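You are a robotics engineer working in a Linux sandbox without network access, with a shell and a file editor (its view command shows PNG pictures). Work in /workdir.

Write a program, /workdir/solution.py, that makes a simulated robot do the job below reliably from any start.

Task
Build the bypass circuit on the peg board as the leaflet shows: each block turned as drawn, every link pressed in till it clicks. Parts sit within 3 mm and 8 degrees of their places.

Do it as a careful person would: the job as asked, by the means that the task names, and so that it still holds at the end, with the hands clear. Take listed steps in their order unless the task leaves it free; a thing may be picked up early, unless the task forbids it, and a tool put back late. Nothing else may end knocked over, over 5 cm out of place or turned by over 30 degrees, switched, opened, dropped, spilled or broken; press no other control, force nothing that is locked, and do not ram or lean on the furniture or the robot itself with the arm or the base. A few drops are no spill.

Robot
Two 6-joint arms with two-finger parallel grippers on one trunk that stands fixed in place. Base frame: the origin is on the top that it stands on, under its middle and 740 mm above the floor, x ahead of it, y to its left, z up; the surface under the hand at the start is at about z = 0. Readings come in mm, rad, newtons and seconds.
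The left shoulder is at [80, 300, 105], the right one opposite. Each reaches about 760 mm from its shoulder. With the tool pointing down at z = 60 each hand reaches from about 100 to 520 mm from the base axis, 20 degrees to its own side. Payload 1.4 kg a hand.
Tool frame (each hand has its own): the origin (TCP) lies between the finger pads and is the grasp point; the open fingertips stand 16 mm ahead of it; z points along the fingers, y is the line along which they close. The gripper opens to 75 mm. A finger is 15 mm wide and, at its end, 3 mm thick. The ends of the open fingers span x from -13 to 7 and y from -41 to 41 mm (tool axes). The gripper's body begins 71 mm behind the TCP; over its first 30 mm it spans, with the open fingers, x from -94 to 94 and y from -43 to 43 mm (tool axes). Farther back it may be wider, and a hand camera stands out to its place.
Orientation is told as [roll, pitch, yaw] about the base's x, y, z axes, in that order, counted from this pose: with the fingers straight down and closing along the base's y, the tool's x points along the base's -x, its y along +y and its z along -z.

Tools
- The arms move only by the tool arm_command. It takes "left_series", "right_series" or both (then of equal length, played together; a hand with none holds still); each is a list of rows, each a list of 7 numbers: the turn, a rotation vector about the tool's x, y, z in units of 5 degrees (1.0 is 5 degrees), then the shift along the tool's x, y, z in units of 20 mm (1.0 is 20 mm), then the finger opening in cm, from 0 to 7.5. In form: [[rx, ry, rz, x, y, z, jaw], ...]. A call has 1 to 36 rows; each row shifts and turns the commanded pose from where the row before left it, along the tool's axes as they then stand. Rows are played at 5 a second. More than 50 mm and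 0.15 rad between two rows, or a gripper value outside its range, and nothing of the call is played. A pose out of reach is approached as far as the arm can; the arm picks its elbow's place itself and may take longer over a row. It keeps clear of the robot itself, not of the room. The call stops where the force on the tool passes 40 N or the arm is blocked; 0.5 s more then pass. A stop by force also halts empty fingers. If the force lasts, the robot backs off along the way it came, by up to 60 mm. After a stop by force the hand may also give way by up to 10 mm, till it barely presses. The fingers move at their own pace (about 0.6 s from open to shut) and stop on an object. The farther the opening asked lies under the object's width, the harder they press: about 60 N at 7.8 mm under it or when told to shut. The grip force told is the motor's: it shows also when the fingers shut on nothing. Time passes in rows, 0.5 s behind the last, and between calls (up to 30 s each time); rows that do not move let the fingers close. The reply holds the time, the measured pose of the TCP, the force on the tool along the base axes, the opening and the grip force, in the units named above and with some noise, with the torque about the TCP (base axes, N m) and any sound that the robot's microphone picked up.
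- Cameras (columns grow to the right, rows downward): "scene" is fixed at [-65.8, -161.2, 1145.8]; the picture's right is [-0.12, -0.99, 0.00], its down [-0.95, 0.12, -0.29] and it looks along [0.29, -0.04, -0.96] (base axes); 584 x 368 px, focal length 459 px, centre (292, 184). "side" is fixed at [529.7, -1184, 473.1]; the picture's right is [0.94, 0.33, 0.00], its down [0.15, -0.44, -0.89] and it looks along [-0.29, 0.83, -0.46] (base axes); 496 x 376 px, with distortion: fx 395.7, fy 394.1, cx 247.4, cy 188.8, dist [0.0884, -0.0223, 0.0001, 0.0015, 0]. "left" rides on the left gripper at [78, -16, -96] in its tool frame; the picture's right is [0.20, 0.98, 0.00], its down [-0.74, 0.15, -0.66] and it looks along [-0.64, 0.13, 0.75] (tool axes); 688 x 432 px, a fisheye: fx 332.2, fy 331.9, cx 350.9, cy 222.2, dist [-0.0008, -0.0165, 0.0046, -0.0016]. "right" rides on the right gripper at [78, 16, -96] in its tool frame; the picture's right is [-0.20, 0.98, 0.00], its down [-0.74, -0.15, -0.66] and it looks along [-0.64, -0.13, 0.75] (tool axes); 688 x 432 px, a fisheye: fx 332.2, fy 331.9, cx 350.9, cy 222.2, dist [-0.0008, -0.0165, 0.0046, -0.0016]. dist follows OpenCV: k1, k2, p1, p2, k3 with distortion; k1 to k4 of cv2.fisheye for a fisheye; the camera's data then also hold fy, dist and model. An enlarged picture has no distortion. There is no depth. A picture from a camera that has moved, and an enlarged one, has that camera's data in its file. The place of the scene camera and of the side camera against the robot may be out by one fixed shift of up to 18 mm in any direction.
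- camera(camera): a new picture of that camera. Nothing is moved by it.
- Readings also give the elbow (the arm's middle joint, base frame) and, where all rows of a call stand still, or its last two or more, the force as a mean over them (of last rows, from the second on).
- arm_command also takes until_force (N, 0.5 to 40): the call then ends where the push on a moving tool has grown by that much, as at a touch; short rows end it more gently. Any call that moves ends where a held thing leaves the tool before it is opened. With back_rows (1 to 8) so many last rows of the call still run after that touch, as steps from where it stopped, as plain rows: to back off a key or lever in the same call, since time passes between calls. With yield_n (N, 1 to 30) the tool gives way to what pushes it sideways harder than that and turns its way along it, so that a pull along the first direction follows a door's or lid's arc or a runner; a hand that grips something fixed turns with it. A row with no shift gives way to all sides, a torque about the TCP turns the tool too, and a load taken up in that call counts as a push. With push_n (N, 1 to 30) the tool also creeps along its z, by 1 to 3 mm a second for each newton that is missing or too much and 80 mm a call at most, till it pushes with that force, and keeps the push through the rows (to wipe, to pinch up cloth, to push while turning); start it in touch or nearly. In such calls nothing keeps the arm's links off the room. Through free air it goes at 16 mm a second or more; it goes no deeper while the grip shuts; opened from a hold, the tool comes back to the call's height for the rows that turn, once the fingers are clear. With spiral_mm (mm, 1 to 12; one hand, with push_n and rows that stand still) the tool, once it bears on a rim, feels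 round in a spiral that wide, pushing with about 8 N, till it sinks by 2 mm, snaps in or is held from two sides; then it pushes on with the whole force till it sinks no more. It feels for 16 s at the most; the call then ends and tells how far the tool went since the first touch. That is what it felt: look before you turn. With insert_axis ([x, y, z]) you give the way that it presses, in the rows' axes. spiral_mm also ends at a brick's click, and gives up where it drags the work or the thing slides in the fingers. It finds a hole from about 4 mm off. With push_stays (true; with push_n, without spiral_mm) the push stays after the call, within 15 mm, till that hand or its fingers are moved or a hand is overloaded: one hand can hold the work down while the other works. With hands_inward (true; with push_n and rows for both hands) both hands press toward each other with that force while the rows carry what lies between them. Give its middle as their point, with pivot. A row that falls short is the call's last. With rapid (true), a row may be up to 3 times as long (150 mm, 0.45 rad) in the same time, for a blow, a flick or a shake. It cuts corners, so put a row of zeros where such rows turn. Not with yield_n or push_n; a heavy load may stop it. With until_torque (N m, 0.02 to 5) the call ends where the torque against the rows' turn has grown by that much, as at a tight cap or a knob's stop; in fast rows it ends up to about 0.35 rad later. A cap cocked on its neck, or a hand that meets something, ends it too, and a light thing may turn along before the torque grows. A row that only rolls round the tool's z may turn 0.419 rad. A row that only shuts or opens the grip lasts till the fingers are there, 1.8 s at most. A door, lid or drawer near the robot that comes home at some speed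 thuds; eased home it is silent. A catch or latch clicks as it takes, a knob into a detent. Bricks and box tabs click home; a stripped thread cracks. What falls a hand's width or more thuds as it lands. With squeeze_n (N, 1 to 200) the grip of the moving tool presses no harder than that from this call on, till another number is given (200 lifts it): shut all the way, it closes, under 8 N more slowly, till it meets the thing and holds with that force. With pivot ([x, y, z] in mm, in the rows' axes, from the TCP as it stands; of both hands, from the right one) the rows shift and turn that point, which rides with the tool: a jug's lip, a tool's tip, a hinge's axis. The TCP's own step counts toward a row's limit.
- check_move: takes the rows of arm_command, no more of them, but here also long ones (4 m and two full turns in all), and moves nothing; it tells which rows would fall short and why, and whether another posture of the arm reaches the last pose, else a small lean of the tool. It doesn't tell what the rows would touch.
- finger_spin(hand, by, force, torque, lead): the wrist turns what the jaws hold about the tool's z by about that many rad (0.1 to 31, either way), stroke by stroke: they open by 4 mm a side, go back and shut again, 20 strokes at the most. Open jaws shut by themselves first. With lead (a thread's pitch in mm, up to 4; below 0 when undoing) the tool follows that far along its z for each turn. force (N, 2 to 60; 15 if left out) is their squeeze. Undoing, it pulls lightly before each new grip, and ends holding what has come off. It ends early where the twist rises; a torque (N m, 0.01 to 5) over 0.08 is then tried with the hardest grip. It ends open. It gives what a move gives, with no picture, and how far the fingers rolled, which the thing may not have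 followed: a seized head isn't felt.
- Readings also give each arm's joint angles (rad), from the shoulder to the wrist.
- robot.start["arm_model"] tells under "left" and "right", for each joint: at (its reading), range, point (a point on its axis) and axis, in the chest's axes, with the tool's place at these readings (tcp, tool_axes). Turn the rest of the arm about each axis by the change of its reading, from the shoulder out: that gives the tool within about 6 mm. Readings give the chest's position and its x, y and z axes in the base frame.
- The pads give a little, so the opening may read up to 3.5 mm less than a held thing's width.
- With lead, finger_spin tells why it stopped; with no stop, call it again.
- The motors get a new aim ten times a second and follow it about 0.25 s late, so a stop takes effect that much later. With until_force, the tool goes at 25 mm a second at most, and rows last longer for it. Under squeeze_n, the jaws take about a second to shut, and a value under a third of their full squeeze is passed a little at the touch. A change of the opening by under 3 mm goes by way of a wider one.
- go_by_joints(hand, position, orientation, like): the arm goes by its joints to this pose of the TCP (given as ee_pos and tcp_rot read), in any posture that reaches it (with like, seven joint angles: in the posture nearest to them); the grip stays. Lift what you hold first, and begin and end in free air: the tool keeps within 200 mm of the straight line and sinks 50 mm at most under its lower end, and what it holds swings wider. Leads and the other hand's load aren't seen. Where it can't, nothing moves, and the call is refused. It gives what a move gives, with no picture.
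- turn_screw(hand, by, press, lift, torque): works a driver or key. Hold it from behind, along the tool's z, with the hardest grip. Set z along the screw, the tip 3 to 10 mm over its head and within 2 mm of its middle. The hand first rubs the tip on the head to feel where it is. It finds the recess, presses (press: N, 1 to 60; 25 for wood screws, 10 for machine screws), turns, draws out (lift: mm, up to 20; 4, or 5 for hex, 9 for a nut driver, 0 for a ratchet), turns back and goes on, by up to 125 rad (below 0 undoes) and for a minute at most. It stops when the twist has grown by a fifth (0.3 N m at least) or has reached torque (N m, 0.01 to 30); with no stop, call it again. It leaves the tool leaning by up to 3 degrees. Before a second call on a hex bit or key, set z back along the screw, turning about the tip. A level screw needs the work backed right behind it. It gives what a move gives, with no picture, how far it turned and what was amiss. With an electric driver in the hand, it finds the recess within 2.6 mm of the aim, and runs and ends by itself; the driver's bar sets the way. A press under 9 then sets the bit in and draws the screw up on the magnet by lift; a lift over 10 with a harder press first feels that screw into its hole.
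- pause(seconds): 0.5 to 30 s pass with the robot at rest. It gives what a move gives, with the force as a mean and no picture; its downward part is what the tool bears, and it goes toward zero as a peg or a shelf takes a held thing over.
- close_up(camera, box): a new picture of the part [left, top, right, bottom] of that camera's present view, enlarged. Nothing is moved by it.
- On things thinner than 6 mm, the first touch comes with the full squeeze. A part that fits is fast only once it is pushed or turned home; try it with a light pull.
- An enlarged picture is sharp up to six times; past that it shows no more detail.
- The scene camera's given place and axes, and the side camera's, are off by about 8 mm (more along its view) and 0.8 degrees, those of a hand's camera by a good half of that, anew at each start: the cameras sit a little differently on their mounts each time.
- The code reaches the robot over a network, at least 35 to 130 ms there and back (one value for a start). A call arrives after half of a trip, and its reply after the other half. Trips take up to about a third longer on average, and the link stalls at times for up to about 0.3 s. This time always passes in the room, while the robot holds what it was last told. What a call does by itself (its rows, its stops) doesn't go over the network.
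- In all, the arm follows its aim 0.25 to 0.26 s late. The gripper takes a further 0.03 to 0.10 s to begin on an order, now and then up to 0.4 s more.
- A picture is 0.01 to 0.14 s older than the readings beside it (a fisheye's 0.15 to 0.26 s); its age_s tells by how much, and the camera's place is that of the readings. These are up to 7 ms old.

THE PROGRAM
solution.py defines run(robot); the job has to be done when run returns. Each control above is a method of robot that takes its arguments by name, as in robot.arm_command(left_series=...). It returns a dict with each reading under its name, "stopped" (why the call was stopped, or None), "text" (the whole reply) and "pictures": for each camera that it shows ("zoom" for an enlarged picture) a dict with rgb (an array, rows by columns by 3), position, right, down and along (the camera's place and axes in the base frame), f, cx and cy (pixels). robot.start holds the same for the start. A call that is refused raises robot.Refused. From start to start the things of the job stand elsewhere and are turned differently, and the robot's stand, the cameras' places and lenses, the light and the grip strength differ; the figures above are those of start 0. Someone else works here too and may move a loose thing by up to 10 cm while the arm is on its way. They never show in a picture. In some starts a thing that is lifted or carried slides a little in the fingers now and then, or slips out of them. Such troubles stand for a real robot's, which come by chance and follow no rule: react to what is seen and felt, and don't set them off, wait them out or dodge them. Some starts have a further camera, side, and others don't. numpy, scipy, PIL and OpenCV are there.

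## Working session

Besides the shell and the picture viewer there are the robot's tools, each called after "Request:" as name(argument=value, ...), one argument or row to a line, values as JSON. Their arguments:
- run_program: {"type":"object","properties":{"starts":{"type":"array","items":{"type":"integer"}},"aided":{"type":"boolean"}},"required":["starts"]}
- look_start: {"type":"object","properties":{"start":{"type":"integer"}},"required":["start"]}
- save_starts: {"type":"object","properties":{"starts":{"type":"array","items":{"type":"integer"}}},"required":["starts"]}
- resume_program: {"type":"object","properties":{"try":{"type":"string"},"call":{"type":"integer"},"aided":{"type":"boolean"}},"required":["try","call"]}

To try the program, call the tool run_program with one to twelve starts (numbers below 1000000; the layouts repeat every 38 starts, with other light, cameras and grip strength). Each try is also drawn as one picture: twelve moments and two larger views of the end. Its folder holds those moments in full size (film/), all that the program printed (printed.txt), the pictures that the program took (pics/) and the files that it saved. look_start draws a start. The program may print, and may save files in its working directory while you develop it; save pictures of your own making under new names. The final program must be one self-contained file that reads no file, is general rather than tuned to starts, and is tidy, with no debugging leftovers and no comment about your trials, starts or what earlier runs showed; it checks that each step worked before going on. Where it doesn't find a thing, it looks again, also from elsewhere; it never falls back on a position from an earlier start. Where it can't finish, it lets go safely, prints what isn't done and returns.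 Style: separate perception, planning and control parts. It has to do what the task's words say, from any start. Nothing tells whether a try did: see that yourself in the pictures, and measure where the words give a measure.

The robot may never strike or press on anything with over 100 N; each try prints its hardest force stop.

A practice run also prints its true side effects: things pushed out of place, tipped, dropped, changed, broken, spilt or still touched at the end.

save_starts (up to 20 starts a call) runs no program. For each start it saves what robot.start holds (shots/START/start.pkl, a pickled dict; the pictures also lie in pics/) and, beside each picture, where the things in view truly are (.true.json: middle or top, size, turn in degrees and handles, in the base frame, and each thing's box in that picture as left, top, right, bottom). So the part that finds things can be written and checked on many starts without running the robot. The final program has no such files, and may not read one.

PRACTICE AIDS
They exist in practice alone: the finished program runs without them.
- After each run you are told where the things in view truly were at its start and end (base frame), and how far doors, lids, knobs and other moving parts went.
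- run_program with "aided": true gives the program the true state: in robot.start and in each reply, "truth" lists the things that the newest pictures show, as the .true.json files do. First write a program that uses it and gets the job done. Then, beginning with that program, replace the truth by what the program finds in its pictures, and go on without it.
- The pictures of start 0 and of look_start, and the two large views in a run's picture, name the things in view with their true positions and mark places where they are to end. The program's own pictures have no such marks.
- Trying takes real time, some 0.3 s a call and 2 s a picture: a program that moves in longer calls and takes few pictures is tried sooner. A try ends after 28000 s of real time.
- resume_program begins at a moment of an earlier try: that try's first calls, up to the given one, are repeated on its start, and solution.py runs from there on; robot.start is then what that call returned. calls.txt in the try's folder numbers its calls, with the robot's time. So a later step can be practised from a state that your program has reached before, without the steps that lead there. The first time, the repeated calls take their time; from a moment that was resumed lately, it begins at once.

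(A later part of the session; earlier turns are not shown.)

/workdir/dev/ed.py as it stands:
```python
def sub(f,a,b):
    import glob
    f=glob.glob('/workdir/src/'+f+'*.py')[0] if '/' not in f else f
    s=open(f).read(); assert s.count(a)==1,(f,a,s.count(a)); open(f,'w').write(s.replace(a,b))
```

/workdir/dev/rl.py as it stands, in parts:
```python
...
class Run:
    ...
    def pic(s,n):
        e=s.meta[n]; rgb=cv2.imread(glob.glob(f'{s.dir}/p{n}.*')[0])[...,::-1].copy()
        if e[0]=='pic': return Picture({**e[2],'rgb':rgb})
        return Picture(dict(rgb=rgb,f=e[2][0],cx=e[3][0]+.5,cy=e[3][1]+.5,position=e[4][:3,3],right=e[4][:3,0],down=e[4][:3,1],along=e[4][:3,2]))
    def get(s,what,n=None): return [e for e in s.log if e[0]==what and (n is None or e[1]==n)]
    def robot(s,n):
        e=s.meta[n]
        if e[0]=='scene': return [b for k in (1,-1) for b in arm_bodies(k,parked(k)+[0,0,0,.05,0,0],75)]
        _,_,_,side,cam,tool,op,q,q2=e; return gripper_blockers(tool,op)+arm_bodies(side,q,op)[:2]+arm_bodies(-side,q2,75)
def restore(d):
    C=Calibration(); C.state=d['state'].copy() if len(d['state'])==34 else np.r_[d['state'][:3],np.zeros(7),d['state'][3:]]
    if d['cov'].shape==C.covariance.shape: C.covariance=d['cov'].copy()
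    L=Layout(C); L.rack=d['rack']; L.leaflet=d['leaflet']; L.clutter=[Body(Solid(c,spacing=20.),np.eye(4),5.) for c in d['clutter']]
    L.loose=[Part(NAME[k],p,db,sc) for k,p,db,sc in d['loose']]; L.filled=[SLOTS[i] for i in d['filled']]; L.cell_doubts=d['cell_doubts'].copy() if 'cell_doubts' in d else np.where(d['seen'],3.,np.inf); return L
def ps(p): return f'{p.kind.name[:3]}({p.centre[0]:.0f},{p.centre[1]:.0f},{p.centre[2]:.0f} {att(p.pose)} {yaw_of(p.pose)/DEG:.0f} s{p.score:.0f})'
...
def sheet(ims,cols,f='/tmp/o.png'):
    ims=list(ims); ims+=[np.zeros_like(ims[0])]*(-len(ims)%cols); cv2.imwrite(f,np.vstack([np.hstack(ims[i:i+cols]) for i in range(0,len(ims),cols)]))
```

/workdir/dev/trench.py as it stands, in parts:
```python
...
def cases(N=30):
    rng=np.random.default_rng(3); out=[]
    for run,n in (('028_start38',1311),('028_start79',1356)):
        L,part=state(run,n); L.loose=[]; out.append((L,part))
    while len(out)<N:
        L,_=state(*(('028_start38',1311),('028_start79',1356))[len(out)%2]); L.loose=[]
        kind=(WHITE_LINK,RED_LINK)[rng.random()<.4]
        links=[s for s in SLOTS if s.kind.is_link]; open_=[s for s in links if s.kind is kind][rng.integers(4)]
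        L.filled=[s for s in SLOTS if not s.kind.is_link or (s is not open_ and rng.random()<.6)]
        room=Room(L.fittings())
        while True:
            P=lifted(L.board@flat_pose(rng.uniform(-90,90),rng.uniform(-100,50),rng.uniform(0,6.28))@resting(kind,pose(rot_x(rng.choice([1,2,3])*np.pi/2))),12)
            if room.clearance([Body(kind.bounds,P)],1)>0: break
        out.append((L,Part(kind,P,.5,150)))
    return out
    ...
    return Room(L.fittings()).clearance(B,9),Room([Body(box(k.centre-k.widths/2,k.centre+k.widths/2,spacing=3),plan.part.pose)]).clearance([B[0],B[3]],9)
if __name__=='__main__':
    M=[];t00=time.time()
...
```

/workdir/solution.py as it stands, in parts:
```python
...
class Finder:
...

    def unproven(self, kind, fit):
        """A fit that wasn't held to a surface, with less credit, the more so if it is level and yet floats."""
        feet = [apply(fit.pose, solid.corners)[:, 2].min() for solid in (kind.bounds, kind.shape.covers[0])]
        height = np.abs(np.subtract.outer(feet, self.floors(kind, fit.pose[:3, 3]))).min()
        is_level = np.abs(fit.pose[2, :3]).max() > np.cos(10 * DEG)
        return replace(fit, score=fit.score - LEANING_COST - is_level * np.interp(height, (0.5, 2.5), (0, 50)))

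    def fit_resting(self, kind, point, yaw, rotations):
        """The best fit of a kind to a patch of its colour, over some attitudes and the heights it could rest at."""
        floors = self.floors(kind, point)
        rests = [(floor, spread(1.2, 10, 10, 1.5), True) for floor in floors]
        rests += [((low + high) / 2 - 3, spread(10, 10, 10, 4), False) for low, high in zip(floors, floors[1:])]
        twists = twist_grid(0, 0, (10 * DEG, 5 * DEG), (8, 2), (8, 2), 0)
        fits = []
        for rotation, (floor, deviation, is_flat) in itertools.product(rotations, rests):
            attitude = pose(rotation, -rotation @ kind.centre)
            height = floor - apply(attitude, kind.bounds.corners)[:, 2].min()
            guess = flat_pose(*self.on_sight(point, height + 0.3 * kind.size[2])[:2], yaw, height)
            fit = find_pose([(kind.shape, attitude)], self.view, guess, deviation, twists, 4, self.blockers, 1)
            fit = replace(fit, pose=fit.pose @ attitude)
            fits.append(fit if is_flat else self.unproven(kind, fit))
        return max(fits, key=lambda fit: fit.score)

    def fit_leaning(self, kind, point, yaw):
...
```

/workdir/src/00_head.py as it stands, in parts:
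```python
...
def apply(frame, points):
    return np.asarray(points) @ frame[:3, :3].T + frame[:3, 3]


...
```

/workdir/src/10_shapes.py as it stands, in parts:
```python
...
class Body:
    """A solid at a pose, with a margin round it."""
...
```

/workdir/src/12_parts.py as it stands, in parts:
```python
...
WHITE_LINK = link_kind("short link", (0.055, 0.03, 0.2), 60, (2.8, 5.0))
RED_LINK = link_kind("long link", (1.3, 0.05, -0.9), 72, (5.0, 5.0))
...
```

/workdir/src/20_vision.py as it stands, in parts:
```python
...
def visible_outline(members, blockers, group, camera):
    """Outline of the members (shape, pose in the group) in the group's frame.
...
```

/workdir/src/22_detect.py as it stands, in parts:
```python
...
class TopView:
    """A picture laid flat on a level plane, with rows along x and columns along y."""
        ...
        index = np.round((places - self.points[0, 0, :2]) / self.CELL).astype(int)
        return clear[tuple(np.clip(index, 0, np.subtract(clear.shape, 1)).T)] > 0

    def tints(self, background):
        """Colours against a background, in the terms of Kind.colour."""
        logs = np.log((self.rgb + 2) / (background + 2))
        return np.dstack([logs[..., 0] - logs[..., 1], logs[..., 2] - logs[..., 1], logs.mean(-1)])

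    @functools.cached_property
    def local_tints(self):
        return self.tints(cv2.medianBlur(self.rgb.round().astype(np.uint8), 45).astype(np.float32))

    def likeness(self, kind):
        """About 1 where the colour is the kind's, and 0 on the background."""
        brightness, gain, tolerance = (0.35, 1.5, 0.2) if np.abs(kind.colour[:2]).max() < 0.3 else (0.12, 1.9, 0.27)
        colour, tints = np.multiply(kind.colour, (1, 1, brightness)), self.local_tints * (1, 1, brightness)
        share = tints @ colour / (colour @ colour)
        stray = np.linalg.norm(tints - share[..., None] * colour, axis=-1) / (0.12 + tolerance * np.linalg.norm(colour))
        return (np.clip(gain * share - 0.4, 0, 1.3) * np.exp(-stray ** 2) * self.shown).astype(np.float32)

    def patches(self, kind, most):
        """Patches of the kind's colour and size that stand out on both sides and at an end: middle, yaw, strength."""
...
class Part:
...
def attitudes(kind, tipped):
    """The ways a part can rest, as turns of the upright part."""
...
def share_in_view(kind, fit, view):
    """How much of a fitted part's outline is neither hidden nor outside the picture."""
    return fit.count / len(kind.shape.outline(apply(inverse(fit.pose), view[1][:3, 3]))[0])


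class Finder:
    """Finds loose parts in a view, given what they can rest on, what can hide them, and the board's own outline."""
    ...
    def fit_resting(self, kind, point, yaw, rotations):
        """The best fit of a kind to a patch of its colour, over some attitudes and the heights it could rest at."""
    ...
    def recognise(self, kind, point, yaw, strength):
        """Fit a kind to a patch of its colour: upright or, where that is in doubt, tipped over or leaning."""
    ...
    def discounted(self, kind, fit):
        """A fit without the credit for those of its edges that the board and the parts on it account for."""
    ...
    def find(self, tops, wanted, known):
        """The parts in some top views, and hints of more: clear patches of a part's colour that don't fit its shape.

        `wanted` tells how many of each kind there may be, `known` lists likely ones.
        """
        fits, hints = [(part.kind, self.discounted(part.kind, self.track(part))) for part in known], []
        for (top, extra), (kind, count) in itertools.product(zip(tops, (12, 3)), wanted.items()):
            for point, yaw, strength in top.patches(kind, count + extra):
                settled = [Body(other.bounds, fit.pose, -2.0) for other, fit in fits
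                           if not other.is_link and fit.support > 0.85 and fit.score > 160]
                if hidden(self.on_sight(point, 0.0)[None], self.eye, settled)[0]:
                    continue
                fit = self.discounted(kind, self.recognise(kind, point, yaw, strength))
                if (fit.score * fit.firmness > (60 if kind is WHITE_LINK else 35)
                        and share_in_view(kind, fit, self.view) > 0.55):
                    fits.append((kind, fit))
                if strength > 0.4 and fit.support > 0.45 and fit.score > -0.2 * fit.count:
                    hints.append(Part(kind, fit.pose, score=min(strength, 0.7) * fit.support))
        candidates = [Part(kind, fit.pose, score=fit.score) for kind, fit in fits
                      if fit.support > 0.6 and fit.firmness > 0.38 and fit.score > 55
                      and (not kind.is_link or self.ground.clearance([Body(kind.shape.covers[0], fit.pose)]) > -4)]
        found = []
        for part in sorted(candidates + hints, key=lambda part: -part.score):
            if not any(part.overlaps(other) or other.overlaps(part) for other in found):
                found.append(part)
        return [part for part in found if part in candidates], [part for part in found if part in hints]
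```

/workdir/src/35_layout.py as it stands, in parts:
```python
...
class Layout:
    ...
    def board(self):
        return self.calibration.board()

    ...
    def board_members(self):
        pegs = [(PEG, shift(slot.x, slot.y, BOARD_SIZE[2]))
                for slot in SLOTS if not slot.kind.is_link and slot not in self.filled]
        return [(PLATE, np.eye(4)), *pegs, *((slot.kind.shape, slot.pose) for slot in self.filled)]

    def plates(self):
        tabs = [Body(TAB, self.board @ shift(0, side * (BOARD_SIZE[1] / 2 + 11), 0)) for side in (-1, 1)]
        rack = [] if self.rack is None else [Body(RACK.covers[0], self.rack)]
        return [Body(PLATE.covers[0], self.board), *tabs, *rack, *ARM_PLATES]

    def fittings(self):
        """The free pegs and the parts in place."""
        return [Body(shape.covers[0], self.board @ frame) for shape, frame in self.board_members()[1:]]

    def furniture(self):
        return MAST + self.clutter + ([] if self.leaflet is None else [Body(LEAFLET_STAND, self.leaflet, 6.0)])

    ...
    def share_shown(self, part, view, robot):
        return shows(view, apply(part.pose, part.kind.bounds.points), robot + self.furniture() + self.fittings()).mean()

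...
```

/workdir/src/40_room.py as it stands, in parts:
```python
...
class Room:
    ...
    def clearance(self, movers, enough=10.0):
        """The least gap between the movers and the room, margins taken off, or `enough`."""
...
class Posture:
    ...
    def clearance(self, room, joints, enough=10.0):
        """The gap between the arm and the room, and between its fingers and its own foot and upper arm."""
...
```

View /tmp/o.png

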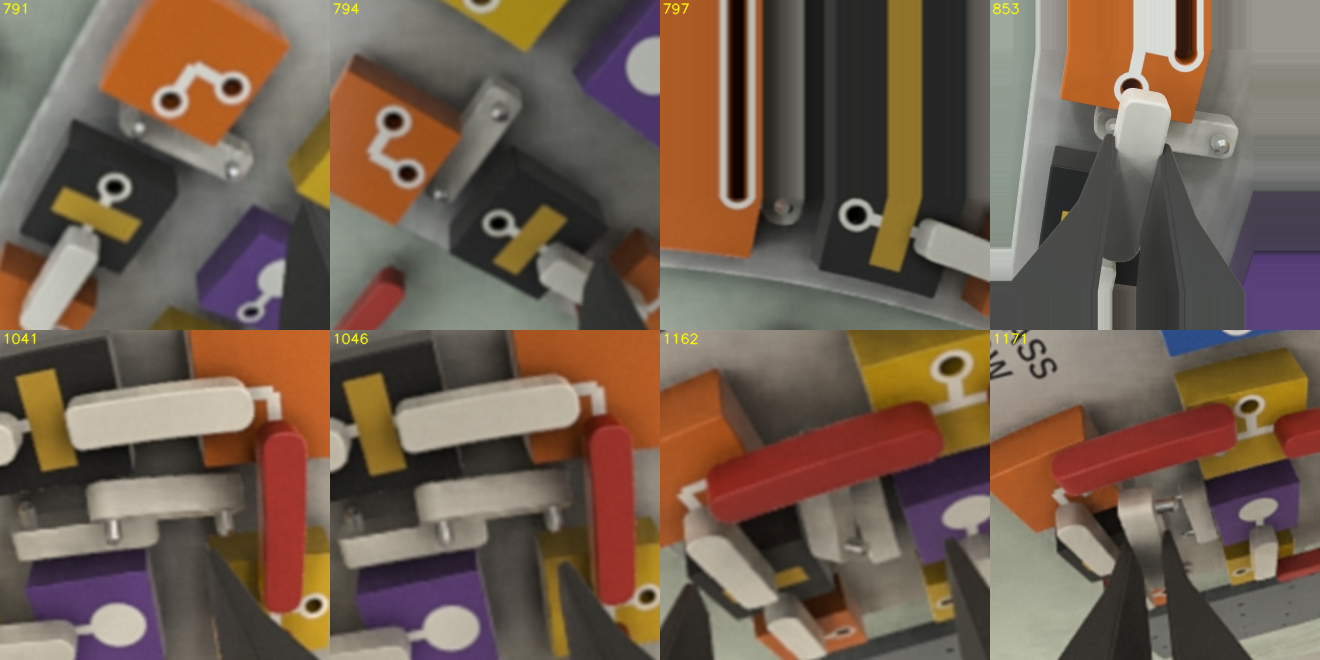

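```bash
cd /workdir/dev; export OMP_NUM_THREADS=1; sed -n 1,74p ../src/22_detect.py; sed -n 87,220p ../src/20_vision.py
```

```text
# ======================================================================
# Perception: finding loose parts
# ======================================================================

LEANING_COST = 10.0       # on the score of a fit that doesn't rest flat


class TopView:
    """A picture laid flat on a level plane, with rows along x and columns along y."""
    CELL = 2.0

    def __init__(self, view, low, high, height, blockers):
        picture, camera = view
        x, y = np.meshgrid(*(np.arange(a, b, self.CELL) for a, b in zip(low, high)), indexing="ij")
        self.points = np.dstack([x, y, np.full_like(x, height)])
        pixels = [picture.project(apply(inverse(camera), self.points + (dx, dy, 0)))
                  for dx in (-0.5, 0.5) for dy in (-0.5, 0.5)]
        rgb = np.mean([picture.sample(grid) for grid in pixels], 0)
        sight = camera[:3, 3] - self.points
        self.shown = picture.contains(pixels[0]) & (unit(sight)[..., 2] > 0.4)
        self.shown &= np.linalg.norm(sight, axis=-1) < 1.3 * picture.focal[0]
        self.shown[self.shown] = ~hidden(self.points[self.shown], camera[:3, 3], blockers)
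        rgb[~self.shown] = self.usual = np.median(rgb[self.shown], 0) if self.shown.any() else np.ones(3)
        self.rgb = rgb

    def share_shown(self, point, radius=40.0):
        near = np.linalg.norm(self.points[..., :2] - point[:2], axis=-1) < radius
        return self.shown[near].sum() * self.CELL ** 2 / (np.pi * radius ** 2)

    def shows_clearly(self, places):
        """Which places (x, y) show with room for a part round them."""
        clear = cv2.erode(self.shown.astype(np.uint8), np.ones((25, 25)), borderValue=0)
        index = np.round((places - self.points[0, 0, :2]) / self.CELL).astype(int)
        return clear[tuple(np.clip(index, 0, np.subtract(clear.shape, 1)).T)] > 0

    def tints(self, background):
        """Colours against a background, in the terms of Kind.colour."""
        logs = np.log((self.rgb + 2) / (background + 2))
        return np.dstack([logs[..., 0] - logs[..., 1], logs[..., 2] - logs[..., 1], logs.mean(-1)])

    def local_tints(self):
        return self.tints(cv2.medianBlur(self.rgb.round().astype(np.uint8), 45).astype(np.float32))

    def likeness(self, kind):
        """About 1 where the colour is the kind's, and 0 on the background."""
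        brightness, gain, tolerance = (0.35, 1.5, 0.2) if np.abs(kind.colour[:2]).max() < 0.3 else (0.12, 1.9, 0.27)
        colour, tints = np.multiply(kind.colour, (1, 1, brightness)), self.local_tints * (1, 1, brightness)
        share = tints @ colour / (colour @ colour)
        stray = np.linalg.norm(tints - share[..., None] * colour, axis=-1) / (0.12 + tolerance * np.linalg.norm(colour))
        return (np.clip(gain * share - 0.4, 0, 1.3) * np.exp(-stray ** 2) * self.shown).astype(np.float32)

    def patches(self, kind, most):
        """Patches of the kind's colour and size that stand out on both sides and at an end: middle, yaw, strength."""
        likeness = self.likeness(kind)
        x, y = np.mgrid[-22:23, -22:23] * self.CELL
        yaws = np.arange(0, 180 if kind.is_link else 90, 10) * DEG
        responses = []
        for yaw in yaws:
            along, across = x * np.cos(yaw) + y * np.sin(yaw), y * np.cos(yaw) - x * np.sin(yaw)
            gap = np.maximum(np.abs(along) - kind.size[0] / 2, np.abs(across) - kind.size[1] / 2)
            rim, end = (gap > 3) & (gap < 10), np.abs(across) < kind.size[1] / 2
            zones = [gap < -1] + [rim & ~end & (across * side > 0) for side in (-1, 1)]
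            zones += [rim & end & (along * side > 0) for side in (-1, 1)]
            inside, left, right, front, back = (cv2.filter2D(likeness, -1, zone / zone.sum()) for zone in zones)
            responses.append(inside - np.maximum(np.maximum(left, right), np.minimum(front, back)))
        response, found = np.max(responses, 0), []
        while len(found) < most and response.max() > 0.2:
            cell = np.unravel_index(response.argmax(), response.shape)
            found.append((self.points[cell], yaws[np.argmax([layer[cell] for layer in responses])], response[cell]))
            response[np.linalg.norm(self.points - self.points[cell], axis=-1) < 0.45 * kind.size[:2].sum()] = 0
        return found



@dataclass
class Fit:
    pose: np.ndarray          # of the fitted group, in the frame of the view
    information: np.ndarray   # 6 x 6, on a twist in the group's own frame
    support: float            # share of the visible outline that lies on an edge
    firmness: float           # the same share for the edges of the worst supported direction
    count: int                # number of visible outline points
    score: float              # outline points on an edge less those off one, less the strain on the prior

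    @property
    def covariance(self):
        return np.linalg.inv(self.information + np.diag(spread(30, 30, 100, 100) ** -2))


def visible_outline(members, blockers, group, camera):
    """Outline of the members (shape, pose in the group) in the group's frame.

    The blocking bodies stand in the same frame as the group and the camera.
    """
    eye = apply(inverse(group), camera[:3, 3])
    found = []
    for index, (shape, frame) in enumerate(members):
        points, tangents, signs = shape.outline(apply(inverse(frame), eye))
        found.append((apply(frame, points), tangents @ frame[:3, :3].T, signs, np.full(len(signs), index)))
    points, tangents, signs, owners = map(np.concatenate, zip(*found))
    shown = ~hidden(apply(group, points), camera[:3, 3], blockers)
    for index, (shape, frame) in enumerate(members):
        others = shown & (owners != index)
        shown[others] = ~hidden(points[others], eye, [Body(solid, frame, -0.05) for solid in shape.covers])
    return points[shown], tangents[shown], signs[shown]


def image_normals(picture, seen, points, tangents):
    """Pixels of outline points and the unit normals to the left of their tangents."""
    pixels = picture.project(apply(seen, points))
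    along = unit(picture.project(apply(seen, points + 0.05 * tangents)) - pixels)
    return pixels, along[..., ::-1] * [1, -1]


def fit_pose(members, view, guess, deviation, blockers=(), reaches=(3.0, 1.5, 0.8), start=None):
    """Fit a rigid group of shapes to the edges in a view (picture, camera pose).

    The guess with its deviation (of a twist in the group's frame) is the prior.
    Edges are sought within each of the reaches (mm) in turn.
    """
    picture, camera = view
    prior = np.diag(1 / np.square(deviation))
    group = guess if start is None else start
    for reach in reaches:
        points, tangents, signs = visible_outline(members, blockers, group, camera)
        seen = inverse(camera) @ group
        pixels, normals = image_normals(picture, seen, points, tangents)
        inside = picture.contains(pixels)
        if inside.sum() < 8:
            return Fit(guess, np.zeros((6, 6)), 0.0, 0.0, 0, 0.0)
        points, pixels, normals, signs = points[inside], pixels[inside], normals[inside], signs[inside]
        motion = np.stack([np.sum((picture.project(apply(seen, points + 0.01 * axis)) - pixels) * normals, 1) / 0.01
                           for axis in np.eye(3)], 1)
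        rows, scales = np.hstack([np.cross(points, motion), motion]), np.linalg.norm(motion, axis=1)
        window = np.maximum(reach * scales, 2.0)
        offsets, strengths = picture.edge_offsets(pixels, normals, signs, int(np.ceil(window.max())))
        strengths = np.where(np.abs(offsets) <= window[:, None], strengths, 0)
        trust = np.clip((strengths - 1.2) / 5, 0, 1) * np.sqrt(strengths / (strengths.max(1, keepdims=True) + 1e-6))
        noise = np.hypot(0.45, 0.1 * scales)
        away = pose_twist(inverse(guess) @ group)
        step = np.zeros(6)
        for narrowing in (0.6, 0.45, 0.33, 0.25, 0.2, 0.2):
            width = np.hypot(noise, narrowing * reach * scales)
            errors = offsets - (rows @ step)[:, None]
            weights = trust * np.exp(-0.5 * (errors / width[:, None]) ** 2)
            chosen = np.arange(len(rows)), weights.argmax(1)
            weight = weights[chosen] / (6 * width ** 2)
            information = rows.T @ (rows * weight[:, None])
            step = np.linalg.solve(information + prior, rows.T @ (weight * offsets[chosen]) - prior @ away)
        group = group @ twist_pose(step)
    closeness = (np.exp(-(errors / (2 * width[:, None])) ** 4) * np.clip(strengths - 1.2, 0, 1)).max(1)
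    strain = (away + step) @ prior @ (away + step)
    firmness = np.linalg.eigvals(np.linalg.solve(normals.T @ normals + np.eye(2), normals.T * closeness @ normals))
    return Fit(group, information, closeness.mean(), firmness.real.min(), len(rows),
               np.sum(2 * closeness - 1) - 1.5 * strain)


def edge_evidence(picture, pixels, normals, blur):
    """How well outlines (their points along the last axis but one) lie on the picture's edges."""
    bins = np.round(np.arctan2(normals[..., 1], normals[..., 0]) * 8 / np.pi).astype(int) % 8
    cells = (pixels + 0.5).astype(int)
    evidence = picture.edge_maps(blur).take((bins * picture.height + cells[..., 1]) * picture.width + cells[..., 0],
                                            mode="clip")
    return np.where(picture.contains(pixels), evidence, 0.15).mean(-1)


def search_poses(members, view, guess, twists, blur, blockers=(), best=4, most=250):
    """The best distinct poses among the guess moved by each of the twists."""
    picture, camera = view
    points, tangents, _ = visible_outline(members, blockers, guess, camera)
    seen = inverse(camera) @ guess
    inside = np.flatnonzero(picture.contains(picture.project(apply(seen, points))))
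    if len(inside) < 10:
        return [guess]
    picked = inside[np.linspace(0, len(inside) - 1, min(most, len(inside))).astype(int)]
    points, tangents = points[picked], tangents[picked]
    scores, probes = [], []
    for chunk in np.array_split(twists, len(twists) // 1000 + 1):
        turns = turn(chunk[:, :3]).transpose(0, 2, 1)
        pixels, normals = image_normals(picture, seen, points @ turns + chunk[:, None, 3:], tangents @ turns)
        scores.append(edge_evidence(picture, pixels, normals, blur))
        probes.append(pixels[:, ::max(1, len(points) // 8)])
    scores, probes = np.concatenate(scores), np.concatenate(probes)
    found = []
    for _ in range(best):
        top = scores.argmax()
        found.append(guess @ twist_pose(twists[top]))
        scores[lengths(probes - probes[top]).max(1) < 2 * blur] = -1
    return found


def twist_grid(*axes):
    """All twists on a grid; each axis is 0 or (half range, step)."""
    values = [[0.0] if not axis else np.arange(-int(axis[0] / axis[1]), int(axis[0] / axis[1]) + 1) * axis[1]
              for axis in axes]
    return np.stack(np.meshgrid(*values, indexing="ij"), -1).reshape(-1, 6)


def find_pose(members, view, guess, deviation, twists, blur=4, blockers=(), best=2, reaches=(3.0, 1.5, 0.8)):
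    """Search among the twists of a guess, fit the most promising ones, and keep the best fit."""
    return max((fit_pose(members, view, guess, deviation, blockers, reaches, start)
                for start in search_poses(members, view, guess, twists, blur, blockers, best)),
               key=lambda fit: fit.score)
```

```bash
cd /workdir/dev; export OMP_NUM_THREADS=1; cat > miss.py <<'EOF'
from rl import *
def finder(r,n):
    _,_,cam,low,high,snap,doubt=r.get('before',n)[0]; L=restore(snap); view=(r.pic(n),cam); robot=r.robot(n)
    screens=robot+L.furniture()+L.fittings(); points,tangents,_=visible_outline(L.board_members(),robot,L.board,cam)
    return L,Finder(view,L.plates()+L.fittings(),screens+L.plates(),(apply(L.board,points),tangents@L.board[:3,:3].T)),TopView(view,low,high,16.,screens)
if __name__=='__main__':
    r=Run('029_start48'); ims=[]
    for e in r.get('before'):
        n=e[1]
        if n<790 or e[6]>1: continue
        L,F,top=finder(r,n); c=apply(L.board,[-57,4,18])
        if top.share_shown(c,30)<.15: continue
        f=F.discounted(WHITE_LINK,F.recognise(WHITE_LINK,c,0.,.3))
        P=[(round(np.linalg.norm(p-c)),round(float(s),2)) for p,y,s in top.patches(WHITE_LINK,18)]
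        print(n,'shown %.2f'%top.share_shown(c,30),ps(Part(WHITE_LINK,f.pose,0,f.score)),'sup %.2f firm %.2f share %.2f'%(f.support,f.firmness,share_in_view(WHITE_LINK,f,F.view)),min(P,default=None),c.round())
        if n<800: ims+=[cv2.resize(top.rgb[...,::-1].astype(np.uint8),(440,440),interpolation=cv2.INTER_NEAREST)]
    sheet(ims,3)
EOF
python3 miss.py
```

```text
791 shown 0.48 sho(304,65,17 down 5 s45) sup 0.72 firm 0.57 share 0.68 (67, 0.22) [304.  66.  18.]
794 shown 0.60 sho(304,65,18 down 5 s138) sup 0.91 firm 0.82 share 0.77 (69, 0.31) [304.  66.  18.]
1101 shown 0.20 sho(304,66,17 down 4 s49) sup 0.80 firm 0.73 share 0.50 (25, 0.2) [304.  66.  18.]
1229 shown 0.29 sho(304,65,17 down 4 s30) sup 0.76 firm 0.67 share 0.46 (78, 0.47) [304.  66.  18.]
1241 shown 0.38 sho(305,64,17 down 5 s68) sup 0.88 firm 0.83 share 0.51 (59, 0.44) [304.  66.  18.]
1275 shown 0.35 sho(304,65,18 down 5 s63) sup 0.80 firm 0.75 share 0.60 (76, 0.31) [304.  66.  18.]
1278 shown 0.31 sho(305,65,18 down 5 s74) sup 0.92 firm 0.81 share 0.46 (173, 0.28) [304.  66.  18.]
1281 shown 0.49 sho(303,64,18 down 4 s78) sup 0.85 firm 0.82 share 0.64 (65, 0.29) [304.  66.  18.]
1311 shown 0.46 sho(303,62,22 up 4 s58) sup 0.81 firm 0.77 share 0.67 (69, 0.47) [304.  66.  18.]
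1321 shown 0.41 sho(306,63,18 down 4 s70) sup 0.83 firm 0.60 share 0.60 (43, 0.48) [304.  66.  18.]
1391 shown 0.30 sho(304,65,18 down 5 s64) sup 0.81 firm 0.69 share 0.55 (76, 0.37) [304.  66.  18.]
1477 shown 0.45 sho(309,67,18 down 4 s50) sup 0.66 firm 0.61 share 0.67 (93, 0.34) [304.  66.  18.]
1497 shown 0.43 sho(304,66,18 down 5 s103) sup 0.93 firm 0.91 share 0.53 (129, 0.26) [304.  66.  18.]
1513 shown 0.50 sho(304,66,18 down 5 s94) sup 0.85 firm 0.82 share 0.66 (81, 0.47) [304.  66.  18.]
1516 shown 0.27 sho(305,65,18 down 6 s42) sup 0.79 firm 0.68 share 0.51 (79, 0.34) [304.  66.  18.]
```

View /tmp/o.png

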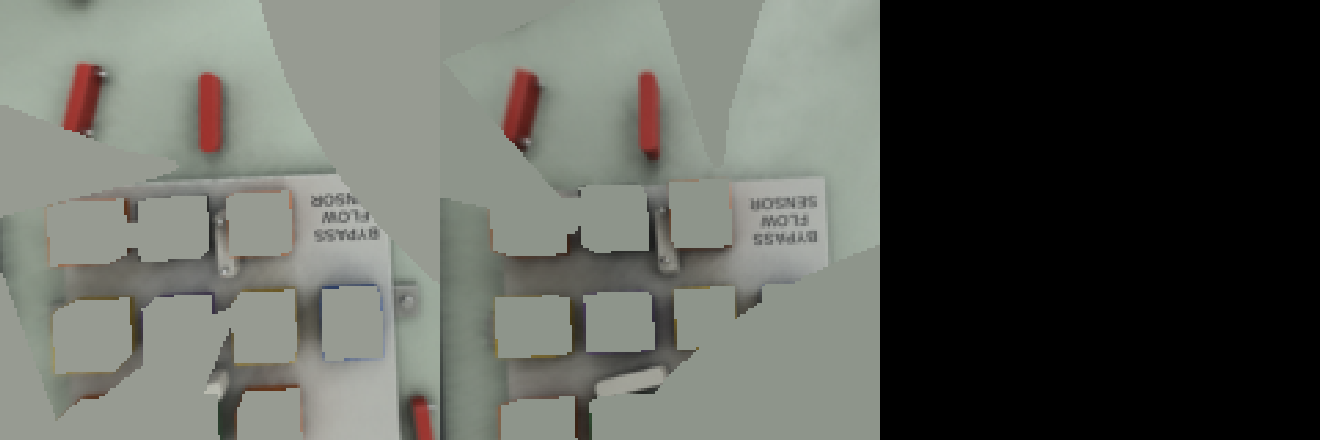

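```bash
cd /workdir/dev; export OMP_NUM_THREADS=1; cat > miss2.py <<'EOF'
from miss import *
def bgs(top):
    u=top.rgb.round().astype(np.uint8); ch=(np.indices(top.shown.shape).sum(0)%2*255).astype(np.uint8)
    m=np.where(top.shown[...,None],u,ch[...,None])
    yield cv2.medianBlur(u,45)
    for k in (45,25,17): yield cv2.medianBlur(m,k)
    hi=np.where(top.shown[...,None],u,255).astype(np.uint8); yield cv2.morphologyEx(hi,cv2.MORPH_OPEN,np.ones((11,11)))
for run,lo,hi,at in (('029_start48',790,1600,[-57,4,18]),('028_start38',1225,1321,[26,-7,18]),('028_start79',1246,1360,[-33,-39,18])):
    r=Run(run); S=[]
    for e in r.get('before'):
        n=e[1]
        if not lo<=n<=hi or e[6]>1: continue
        L,F,top=finder(r,n); c=apply(L.board,at)
        if top.share_shown(c,30)<.3: continue
        row=[]
        for bg in bgs(top):
            top.__dict__['local_tints']=top.tints(bg.astype(np.float32)); P=top.patches(WHITE_LINK,30)
            row.append(next(((i,round(float(s),2)) for i,(p,y,s) in enumerate(P) if np.linalg.norm((p-c)[:2])<13),None)); row[-1]=str(row[-1])+'/%d'%len(P)
        print(run,n,*['%-14s'%x for x in row])
EOF
python3 miss2.py
```

```text
029_start48 791 None/4         (1, 0.36)/6    (2, 0.35)/8    (2, 0.3)/7     None/13       
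029_start48 794 None/5         (2, 0.28)/6    (3, 0.29)/7    (6, 0.23)/8    None/13       
029_start48 1241 None/11        (13, 0.2)/14   (7, 0.31)/9    (4, 0.37)/7    (6, 0.34)/10  
029_start48 1275 None/3         None/4         None/4         None/4         None/8        
029_start48 1278 None/2         None/4         (2, 0.22)/4    None/4         (11, 0.28)/15 
029_start48 1281 None/10        None/9         None/4         (2, 0.23)/4    (7, 0.27)/9   
029_start48 1311 None/6         None/3         None/1         None/0         None/14       
029_start48 1321 None/20        None/22        None/23        None/19        None/9        
029_start48 1391 None/3         None/2         None/4         None/5         None/8        
029_start48 1477 None/6         None/11        (10, 0.23)/14  (9, 0.26)/12   (11, 0.2)/12  
029_start48 1497 None/11        None/14        None/10        (2, 0.26)/4    None/3        
029_start48 1513 None/3         None/3         None/3         None/2         None/13       
028_start38 1226 (2, 0.27)/4    (1, 0.38)/5    (0, 0.33)/2    (0, 0.35)/1    None/3        
028_start38 1229 (3, 0.42)/5    (3, 0.32)/5    (0, 0.32)/1    (0, 0.27)/1    None/5        
028_start38 1232 (2, 0.33)/5    (1, 0.3)/2     (0, 0.29)/1    (0, 0.28)/1    None/5        
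028_start38 1242 None/5         (1, 0.36)/6    (0, 0.51)/3    (0, 0.42)/1    None/5        
028_start38 1246 (2, 0.51)/8    (0, 0.38)/3    (0, 0.36)/2    (0, 0.41)/1    None/5        
028_start38 1250 None/6         None/6         (0, 0.59)/5    (0, 0.54)/2    (0, 0.31)/5   
028_start38 1269 None/6         (1, 0.52)/6    (0, 0.56)/5    (0, 0.5)/4     None/5        
028_start38 1274 (10, 0.29)/13  (1, 0.42)/13   (0, 0.49)/5    (0, 0.49)/5    None/15       
028_start38 1282 (8, 0.27)/14   (3, 0.41)/13   (2, 0.41)/7    (1, 0.42)/6    (8, 0.32)/16  
028_start38 1285 (4, 0.28)/6    (1, 0.43)/5    (0, 0.55)/4    (0, 0.49)/3    None/4        
028_start38 1290 (9, 0.34)/18   (4, 0.46)/16   (4, 0.52)/12   (1, 0.47)/9    None/14       
028_start38 1293 (7, 0.45)/15   (3, 0.36)/10   (1, 0.48)/7    (0, 0.55)/3    (1, 0.3)/7    
028_start38 1296 (2, 0.23)/4    (2, 0.34)/4    (0, 0.3)/3     (0, 0.27)/2    None/5        
028_start38 1311 (10, 0.26)/11  (0, 0.49)/13   (0, 0.55)/8    (0, 0.51)/7    None/18       
028_start38 1320 None/17        (10, 0.27)/14  (6, 0.38)/12   (0, 0.45)/8    None/18       
028_start79 1247 (2, 0.43)/8    (0, 0.49)/6    (0, 0.47)/5    (1, 0.45)/8    (0, 0.52)/11  
028_start79 1250 (1, 0.49)/8    (2, 0.36)/4    (0, 0.46)/5    (0, 0.47)/5    (2, 0.49)/11  
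028_start79 1265 (0, 0.61)/6    (0, 0.29)/2    (0, 0.45)/2    (0, 0.51)/4    None/5        
028_start79 1274 (4, 0.33)/7    (1, 0.41)/8    (0, 0.5)/7     (0, 0.57)/9    (7, 0.3)/11   
028_start79 1277 (2, 0.55)/8    (1, 0.47)/6    (1, 0.41)/4    (2, 0.39)/6    (1, 0.62)/13  
028_start79 1291 (0, 0.38)/2    (0, 0.35)/2    (0, 0.45)/2    (0, 0.45)/2    None/5        
028_start79 1294 (1, 0.67)/13   (0, 0.45)/4    (0, 0.54)/4    (0, 0.57)/4    (9, 0.2)/10   
028_start79 1297 (0, 0.49)/4    (0, 0.32)/1    (0, 0.48)/3    (0, 0.53)/3    (5, 0.21)/6   
028_start79 1311 (6, 0.24)/7    (1, 0.42)/8    (0, 0.55)/9    (0, 0.55)/9    (6, 0.3)/10   
028_start79 1320 (0, 0.42)/1    (1, 0.22)/2    (0, 0.53)/2    (0, 0.48)/2    None/5        
028_start79 1323 (1, 0.41)/6    (0, 0.23)/2    (0, 0.28)/1    (0, 0.3)/1     None/5        
028_start79 1344 (0, 0.31)/1    (0, 0.32)/2    (0, 0.39)/2    (0, 0.46)/2    None/4        
028_start79 1347 (1, 0.28)/2    (0, 0.27)/2    (0, 0.25)/1    (0, 0.29)/1    None/4        
028_start79 1356 (1, 0.36)/3    (0, 0.34)/2    (0, 0.42)/2    (0, 0.45)/1    None/4        
```

```bash
cd /workdir/dev; export OMP_NUM_THREADS=1; python3 - <<'EOF'
from ed import sub
sub('22','''    @functools.cached_property
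    def local_tints(self):
        return self.tints(cv2.medianBlur(self.rgb.round().astype(np.uint8), 45).astype(np.float32))
''','''    def _local_tints(self, cells):
        """Colours against the median round them.  Hidden cells turn black and white by turns, so they don't count."""
        rgb = np.where(self.shown[..., None], self.rgb.round(), np.indices(self.shown.shape).sum(0)[..., None] % 2 * 255)
        return self.tints(cv2.medianBlur(rgb.astype(np.uint8), cells).astype(np.float32))
''')
sub('22','''        self.rgb = rgb
''','''        self.rgb, self.local_tints = rgb, functools.cache(self._local_tints)
''')
sub('22','''        colour, tints = np.multiply(kind.colour, (1, 1, brightness)), self.local_tints * (1, 1, brightness)
''','''        colour = np.multiply(kind.colour, (1, 1, brightness))
        tints = self.local_tints(25 if kind is WHITE_LINK else 45) * (1, 1, brightness)
''')
EOF
ls; python3 reparts.py 029_start48 1 791 794 1241 1281 1497; timeout 500 python3 reparts.py '027*' 6
```

```text
__pycache__
boardfit.pkl
boardfit2.pkl
build.py
data.py
dims.py
ed.py
env.py
errm.py
errm2.py
errm3.py
errm4.py
errm5.py
escape.py
exp1.py
exp2.py
exp3.py
exp4.py
exp5.py
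expbase.py
fing0.py
fing1.py
fitboard.py
hand.py
hints.py
inhand.py
kin.py
lib0.py
linkm.py
lint.py
loads.py
m1.png
m2.png
miss.py
miss2.py
mont.py
nopath.py
ortho0.py
plansim.py
pushes.py
pushtruth.py
refit.py
reparts.py
rl.py
sag.py
scenes.py
selfm.py
selfm2.py
selfm3.py
selfm4.py
servo.py
show.py
showlog.py
stats.py
stress.py
t.py
t2.py
t3.py
t4.py
t5.py
tight.py
trace.py
trench.py
why.py
029_start48 794   + sho(304,65,18 down 5 s138) t180 true d11 z21 t180
6 parts; time hand 3.1 max 4.7 scene []
027_start40 18 S - lon(477,-513,16 up 171 s0) t6 None
027_start40 652   - sho(378,-684,19 up 159 s0) t5 true d3 z9 t0
027_start40 652   + sho(385,-688,12 up 160 s137) t1 true d6 z9 t0
027_start41 172   + out(421,396,18 lie 126 s208) t39 true d7 z19 t38
027_start41 172   + sho(284,281,16 lie -1 s138) t41 true d193 z9 t0
027_start41 203   + out(420,397,19 lie 128 s198) t38 true d8 z19 t38
027_start41 422   + out(259,-9,17 up 78 s172) t29 true d9 z18 t29
027_start43 18 S - sho(533,-223,13 up 93 s0) t0 true d68 z9 t0
027_start43 719   - sho(252,26,23 up 90 s0) t12 true d64 z6 t90
027_start46 904   - sho(188,-329,17 up 29 s0) t3 true d18 z9 t0
027_start46 904   + sho(191,-328,12 up 30 s118) t0 true d15 z9 t0
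027_start47 18 S - lon(454,-399,17 up 66 s0) t6 None
027_start47 18 S + lon(454,-400,12 up 66 s197) t2 None
027_start47 220   + elb(94,-58,8 up 129 s179) t1 true d15 z9 t0
027_start47 859   - sho(257,-149,21 up 91 s0) t12 true d105 z32 t0
027_start49 524   - sho(339,-336,37 lie 1 s0) t92 true d68 z6 t90
027_start49 612   - sho(321,-331,46 lie 1 s0) t84 true d67 z6 t90
027_start49 1029   - sho(271,-342,32 up 90 s0) t7 true d36 z32 t0
027_start49 1199   - sho(253,-339,28 up 90 s0) t7 true d45 z32 t0
027_start49 1241   - sho(298,-307,40 up 90 s0) t3 true d11 z32 t0
237 parts; time hand 2.3 max 8.1 scene [16. 19. 17. 19. 19. 14. 17. 20.]
```

View /tmp/o.png

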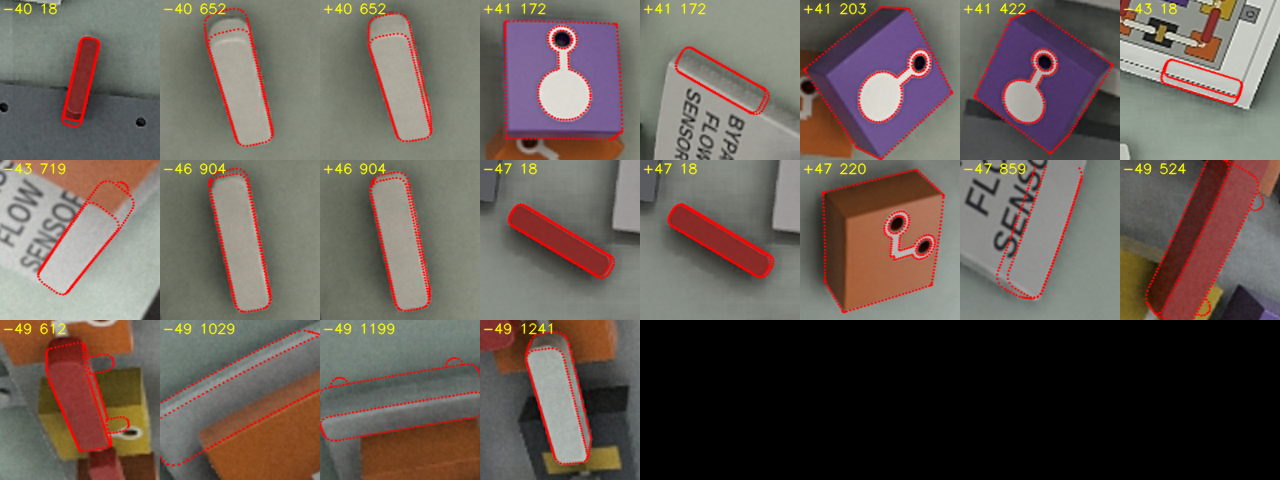

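```bash
cd /workdir/dev; cat scenes.py; grep "parts p18 " ../runs/027_start40/out.txt | cut -c1-900
```

```text
# scene detection against truth; also writes /tmp/lay{n}.pkl
from rl import *
big=pickle.load(open('/tmp/big2.pkl','rb'))
for n in map(int,sys.argv[1:]):
    t0=time.time(); p=scene(n); cam,B,Rk,Lf,off=big[n]; X=inverse(levelled(off)); cam=X@cam; T=truth(n); B=X@levelled(B)
    C=Calibration(); C.state[:3]=B[0,3],B[1,3],yaw_of(B); L=Layout(C); v=(p,cam)
    arms=[b for s in (1,-1) for b in arm_bodies(s,np.array([2.3*s,.1,1.6,1.44,0,0]),75)]
    L.see_fixed_things(v,arms); t1=time.time(); seen=L.see_parts(v,arms,*WORKSPACE,3.); bad=[]; red=0; t2=time.time()
    top=TopView(v,*WORKSPACE,16.,arms+L.furniture())
    for q in seen:
        k=q.kind; c=q.centre; m=[t for t in T if t['name']==k.name and np.hypot(*(c[:2]-t['centre'][:2]))<12]
        if m:
            t=m[0]; T.remove(t); dy=wrap(yaw_of(q.pose)-t['yaw']*DEG-np.pi*(k is TEE),k.period)/DEG
            ta='up' if t['tilt']<30 else 'lie' if t['tilt']<150 else 'down'
            if abs(dy)>6 or ta!=att(q.pose): bad.append(ps(q)+f' YAW{dy:.0f} {ta}')
        elif k is RED_LINK: red+=1
        else: bad.append(ps(q))
    print(n,'%.0f+%.0fs'%(t1-t0,t2-t1),L.rack is not None,L.leaflet is not None,len(L.clutter),'red',red,'BAD',*bad,'MISS',*[(t['name'][:3],t['centre'][:2],round(float(top.share_shown(np.array(t['centre']),25)),2)) for t in T],flush=True)
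    pickle.dump(dict(state=C.state,cov=C.covariance,rack=L.rack,leaflet=L.leaflet,clutter=[b.solid.corners for b in L.clutter],loose=[(q.kind.name,q.pose,3.,q.score) for q in seen],filled=[],cell_doubts=L.cell_doubts),open(f'/tmp/lay{n}.pkl','wb'))
  52  123   parts p18 49s coi(230,202,9 up 110 s273) tee(477,-104,9 up -84 s222) tee(503,53,9 up 43 s215) sen(485,-25,9 up 131 s197) lon(477,-513,16 up 171 s190) elb(380,129,9 up 85 s188) elb(321,-45,9 up 103 s188) inl(201,-9,8 up -159 s183) sho(493,-345,12 up 126 s176) out(269,125,9 up -66 s169) sho(304,-688,12 up 108 s143) sho(319,-397,16 up 92 s138) elb(134,-207,9 up -60 s137) sho(386,-689,12 up 159 s129) sho(219,-256,12 up 95 s125) lon(164,-490,12 up 24 s122) elb(97,-42,9 up 78 s120) lon(497,-607,12 up 8 s104) lon(574,-658,6 lie 119 s95)
```

```bash
cd /workdir/dev; export OMP_NUM_THREADS=1; grep "lon(4[67][0-9],-5[012]" ../runs/027_start40/out.txt | cut -c1-110 | head -5; python3 - <<'EOF'
from miss import *
r=Run('027_start40'); L,F,top=finder(r,18)
for p,y,s in top.patches(RED_LINK,16):
    if abs(p[0]-477)<20 and abs(p[1]+513)<20:
        for name,f in (('up',F.fit_resting(RED_LINK,p,y,attitudes(RED_LINK,False))),('tip',F.fit_resting(RED_LINK,p,y,attitudes(RED_LINK,True))),('rec',F.recognise(RED_LINK,p,y,s))):
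            print(name,s,ps(Part(RED_LINK,f.pose,0,f.score)),f.support,f.firmness,F.ground.clearance([Body(RED_LINK.shape.covers[0],f.pose)]))
EOF
timeout 540 python3 scenes.py $(seq 0 19)
```

```text
  52  123   parts p18 49s coi(230,202,9 up 110 s273) tee(477,-104,9 up -84 s222) tee(503,53,9 up 43 s215) sen(
 586  881  plan 0s 6 ('R', 'lon(477,-513,16 up 171 s190)', 'axis', 1, 'g2.0 c2.4 care0')
 589  885   parts p589 2s lon(499,-609,11 up 6 s172) lon(472,-512,18 up 172 s95)
 589  885  plan 0s 1 ('R', 'lon(472,-512,18 up 172 s95)', 'axis', 1, 'g2.0 c3.6 care0')
up 0.9818972 lon(479,-514,13 up 171 s187) 0.9055243821670974 0.8779409832698881 -5.186222327729413
tip 0.9818972 lon(477,-513,17 down 171 s146) 0.7445408167969569 0.5463923810112459 -0.2239795736835788
rec 0.9818972 lon(479,-514,13 up 171 s187) 0.9055243821670974 0.8779409832698881 -5.186222327729413
0 3+19s True True 3 red 2 BAD sho(524,-188,6 lie 95 s94) MISS ('tee', [167.0, -288.0], 0.99)
1 4+18s True True 2 red 4 BAD MISS ('sen', [177.0, 323.0], 0.32)
2 4+20s True True 3 red 3 BAD tee(116,-210,20 lie -59 s99) MISS ('sho', [143.0, -357.0], 0.1)
3 3+20s True True 4 red 4 BAD MISS ('sho', [128.0, 166.0], 1.0)
4 4+18s True True 3 red 4 BAD MISS ('sho', [112.0, -464.0], 0.18) ('sho', [109.0, -573.0], 0.28)
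5 3+19s True True 3 red 4 BAD MISS
6 4+19s True True 4 red 4 BAD sho(181,-640,6 lie 28 s165) YAW-0 up sho(566,-452,13 up 93 s91) MISS
7 3+16s True True 4 red 3 BAD MISS
8 3+18s True True 3 red 3 BAD MISS
9 3+18s True True 4 red 4 BAD MISS
10 3+17s True True 4 red 4 BAD MISS ('elb', [139.0, 432.0], 0.47) ('sho', [144.0, -168.0], 1.0)
11 4+18s True True 3 red 3 BAD MISS
12 4+18s True True 3 red 3 BAD MISS
13 3+15s True True 3 red 3 BAD MISS
14 3+17s True True 3 red 4 BAD MISS
15 3+19s True True 4 red 4 BAD MISS
16 4+15s True True 3 red 3 BAD MISS
17 3+15s True True 6 red 4 BAD MISS
18 2+16s True True 4 red 3 BAD MISS ('sho', [117.0, -592.0], 0.0)
19 3+14s True True 4 red 4 BAD MISS
```

```bash
cd /workdir/dev; export OMP_NUM_THREADS=1; python3 - <<'EOF'
from ed import sub
sub('22','''            fits.append(fit if is_flat else self.unproven(kind, fit))
        return max(fits, key=lambda fit: fit.score)
''','''            fits.append(fit if is_flat else self.unproven(kind, fit))
        return max(fits, key=lambda fit: fit.score - 60 * self.is_sunk(kind, fit))
''')
sub('22','''    def unproven(self, kind, fit):''','''    def is_sunk(self, kind, fit):
        """Whether a fitted link would reach into what it rests on or lies beside."""
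        return kind.is_link and self.ground.clearance([Body(kind.shape.covers[0], fit.pose)], 0.0) < -4

    def unproven(self, kind, fit):''')
sub('22','''                      if fit.support > 0.6 and fit.firmness > 0.38 and fit.score > 55
                      and (not kind.is_link or self.ground.clearance([Body(kind.shape.covers[0], fit.pose)]) > -4)]
''','''                      if fit.support > 0.6 and fit.firmness > 0.38 and fit.score > 55 and not self.is_sunk(kind, fit)]
''')
EOF
python3 reparts.py 027_start40 1 18 589;  timeout 500 python3 reparts.py '028*' 7
```

```text
027_start40 18 S - lon(477,-513,16 up 171 s0) t6 None
027_start40 18 S + lon(474,-512,24 up 171 s183) t2 None
21 parts; time hand 1.5 max 1.5 scene [15.]
028_start45 882   - lon(278,-53,18 lie 102 s0) t91 None
028_start45 882   + lon(279,-53,17 lie 99 s133) t89 None
028_start79 486   - sho(245,223,28 lie 70 s0) t126 true d130 z9 t0
138 parts; time hand 2.5 max 6.8 scene [16. 24. 20. 16.]
```

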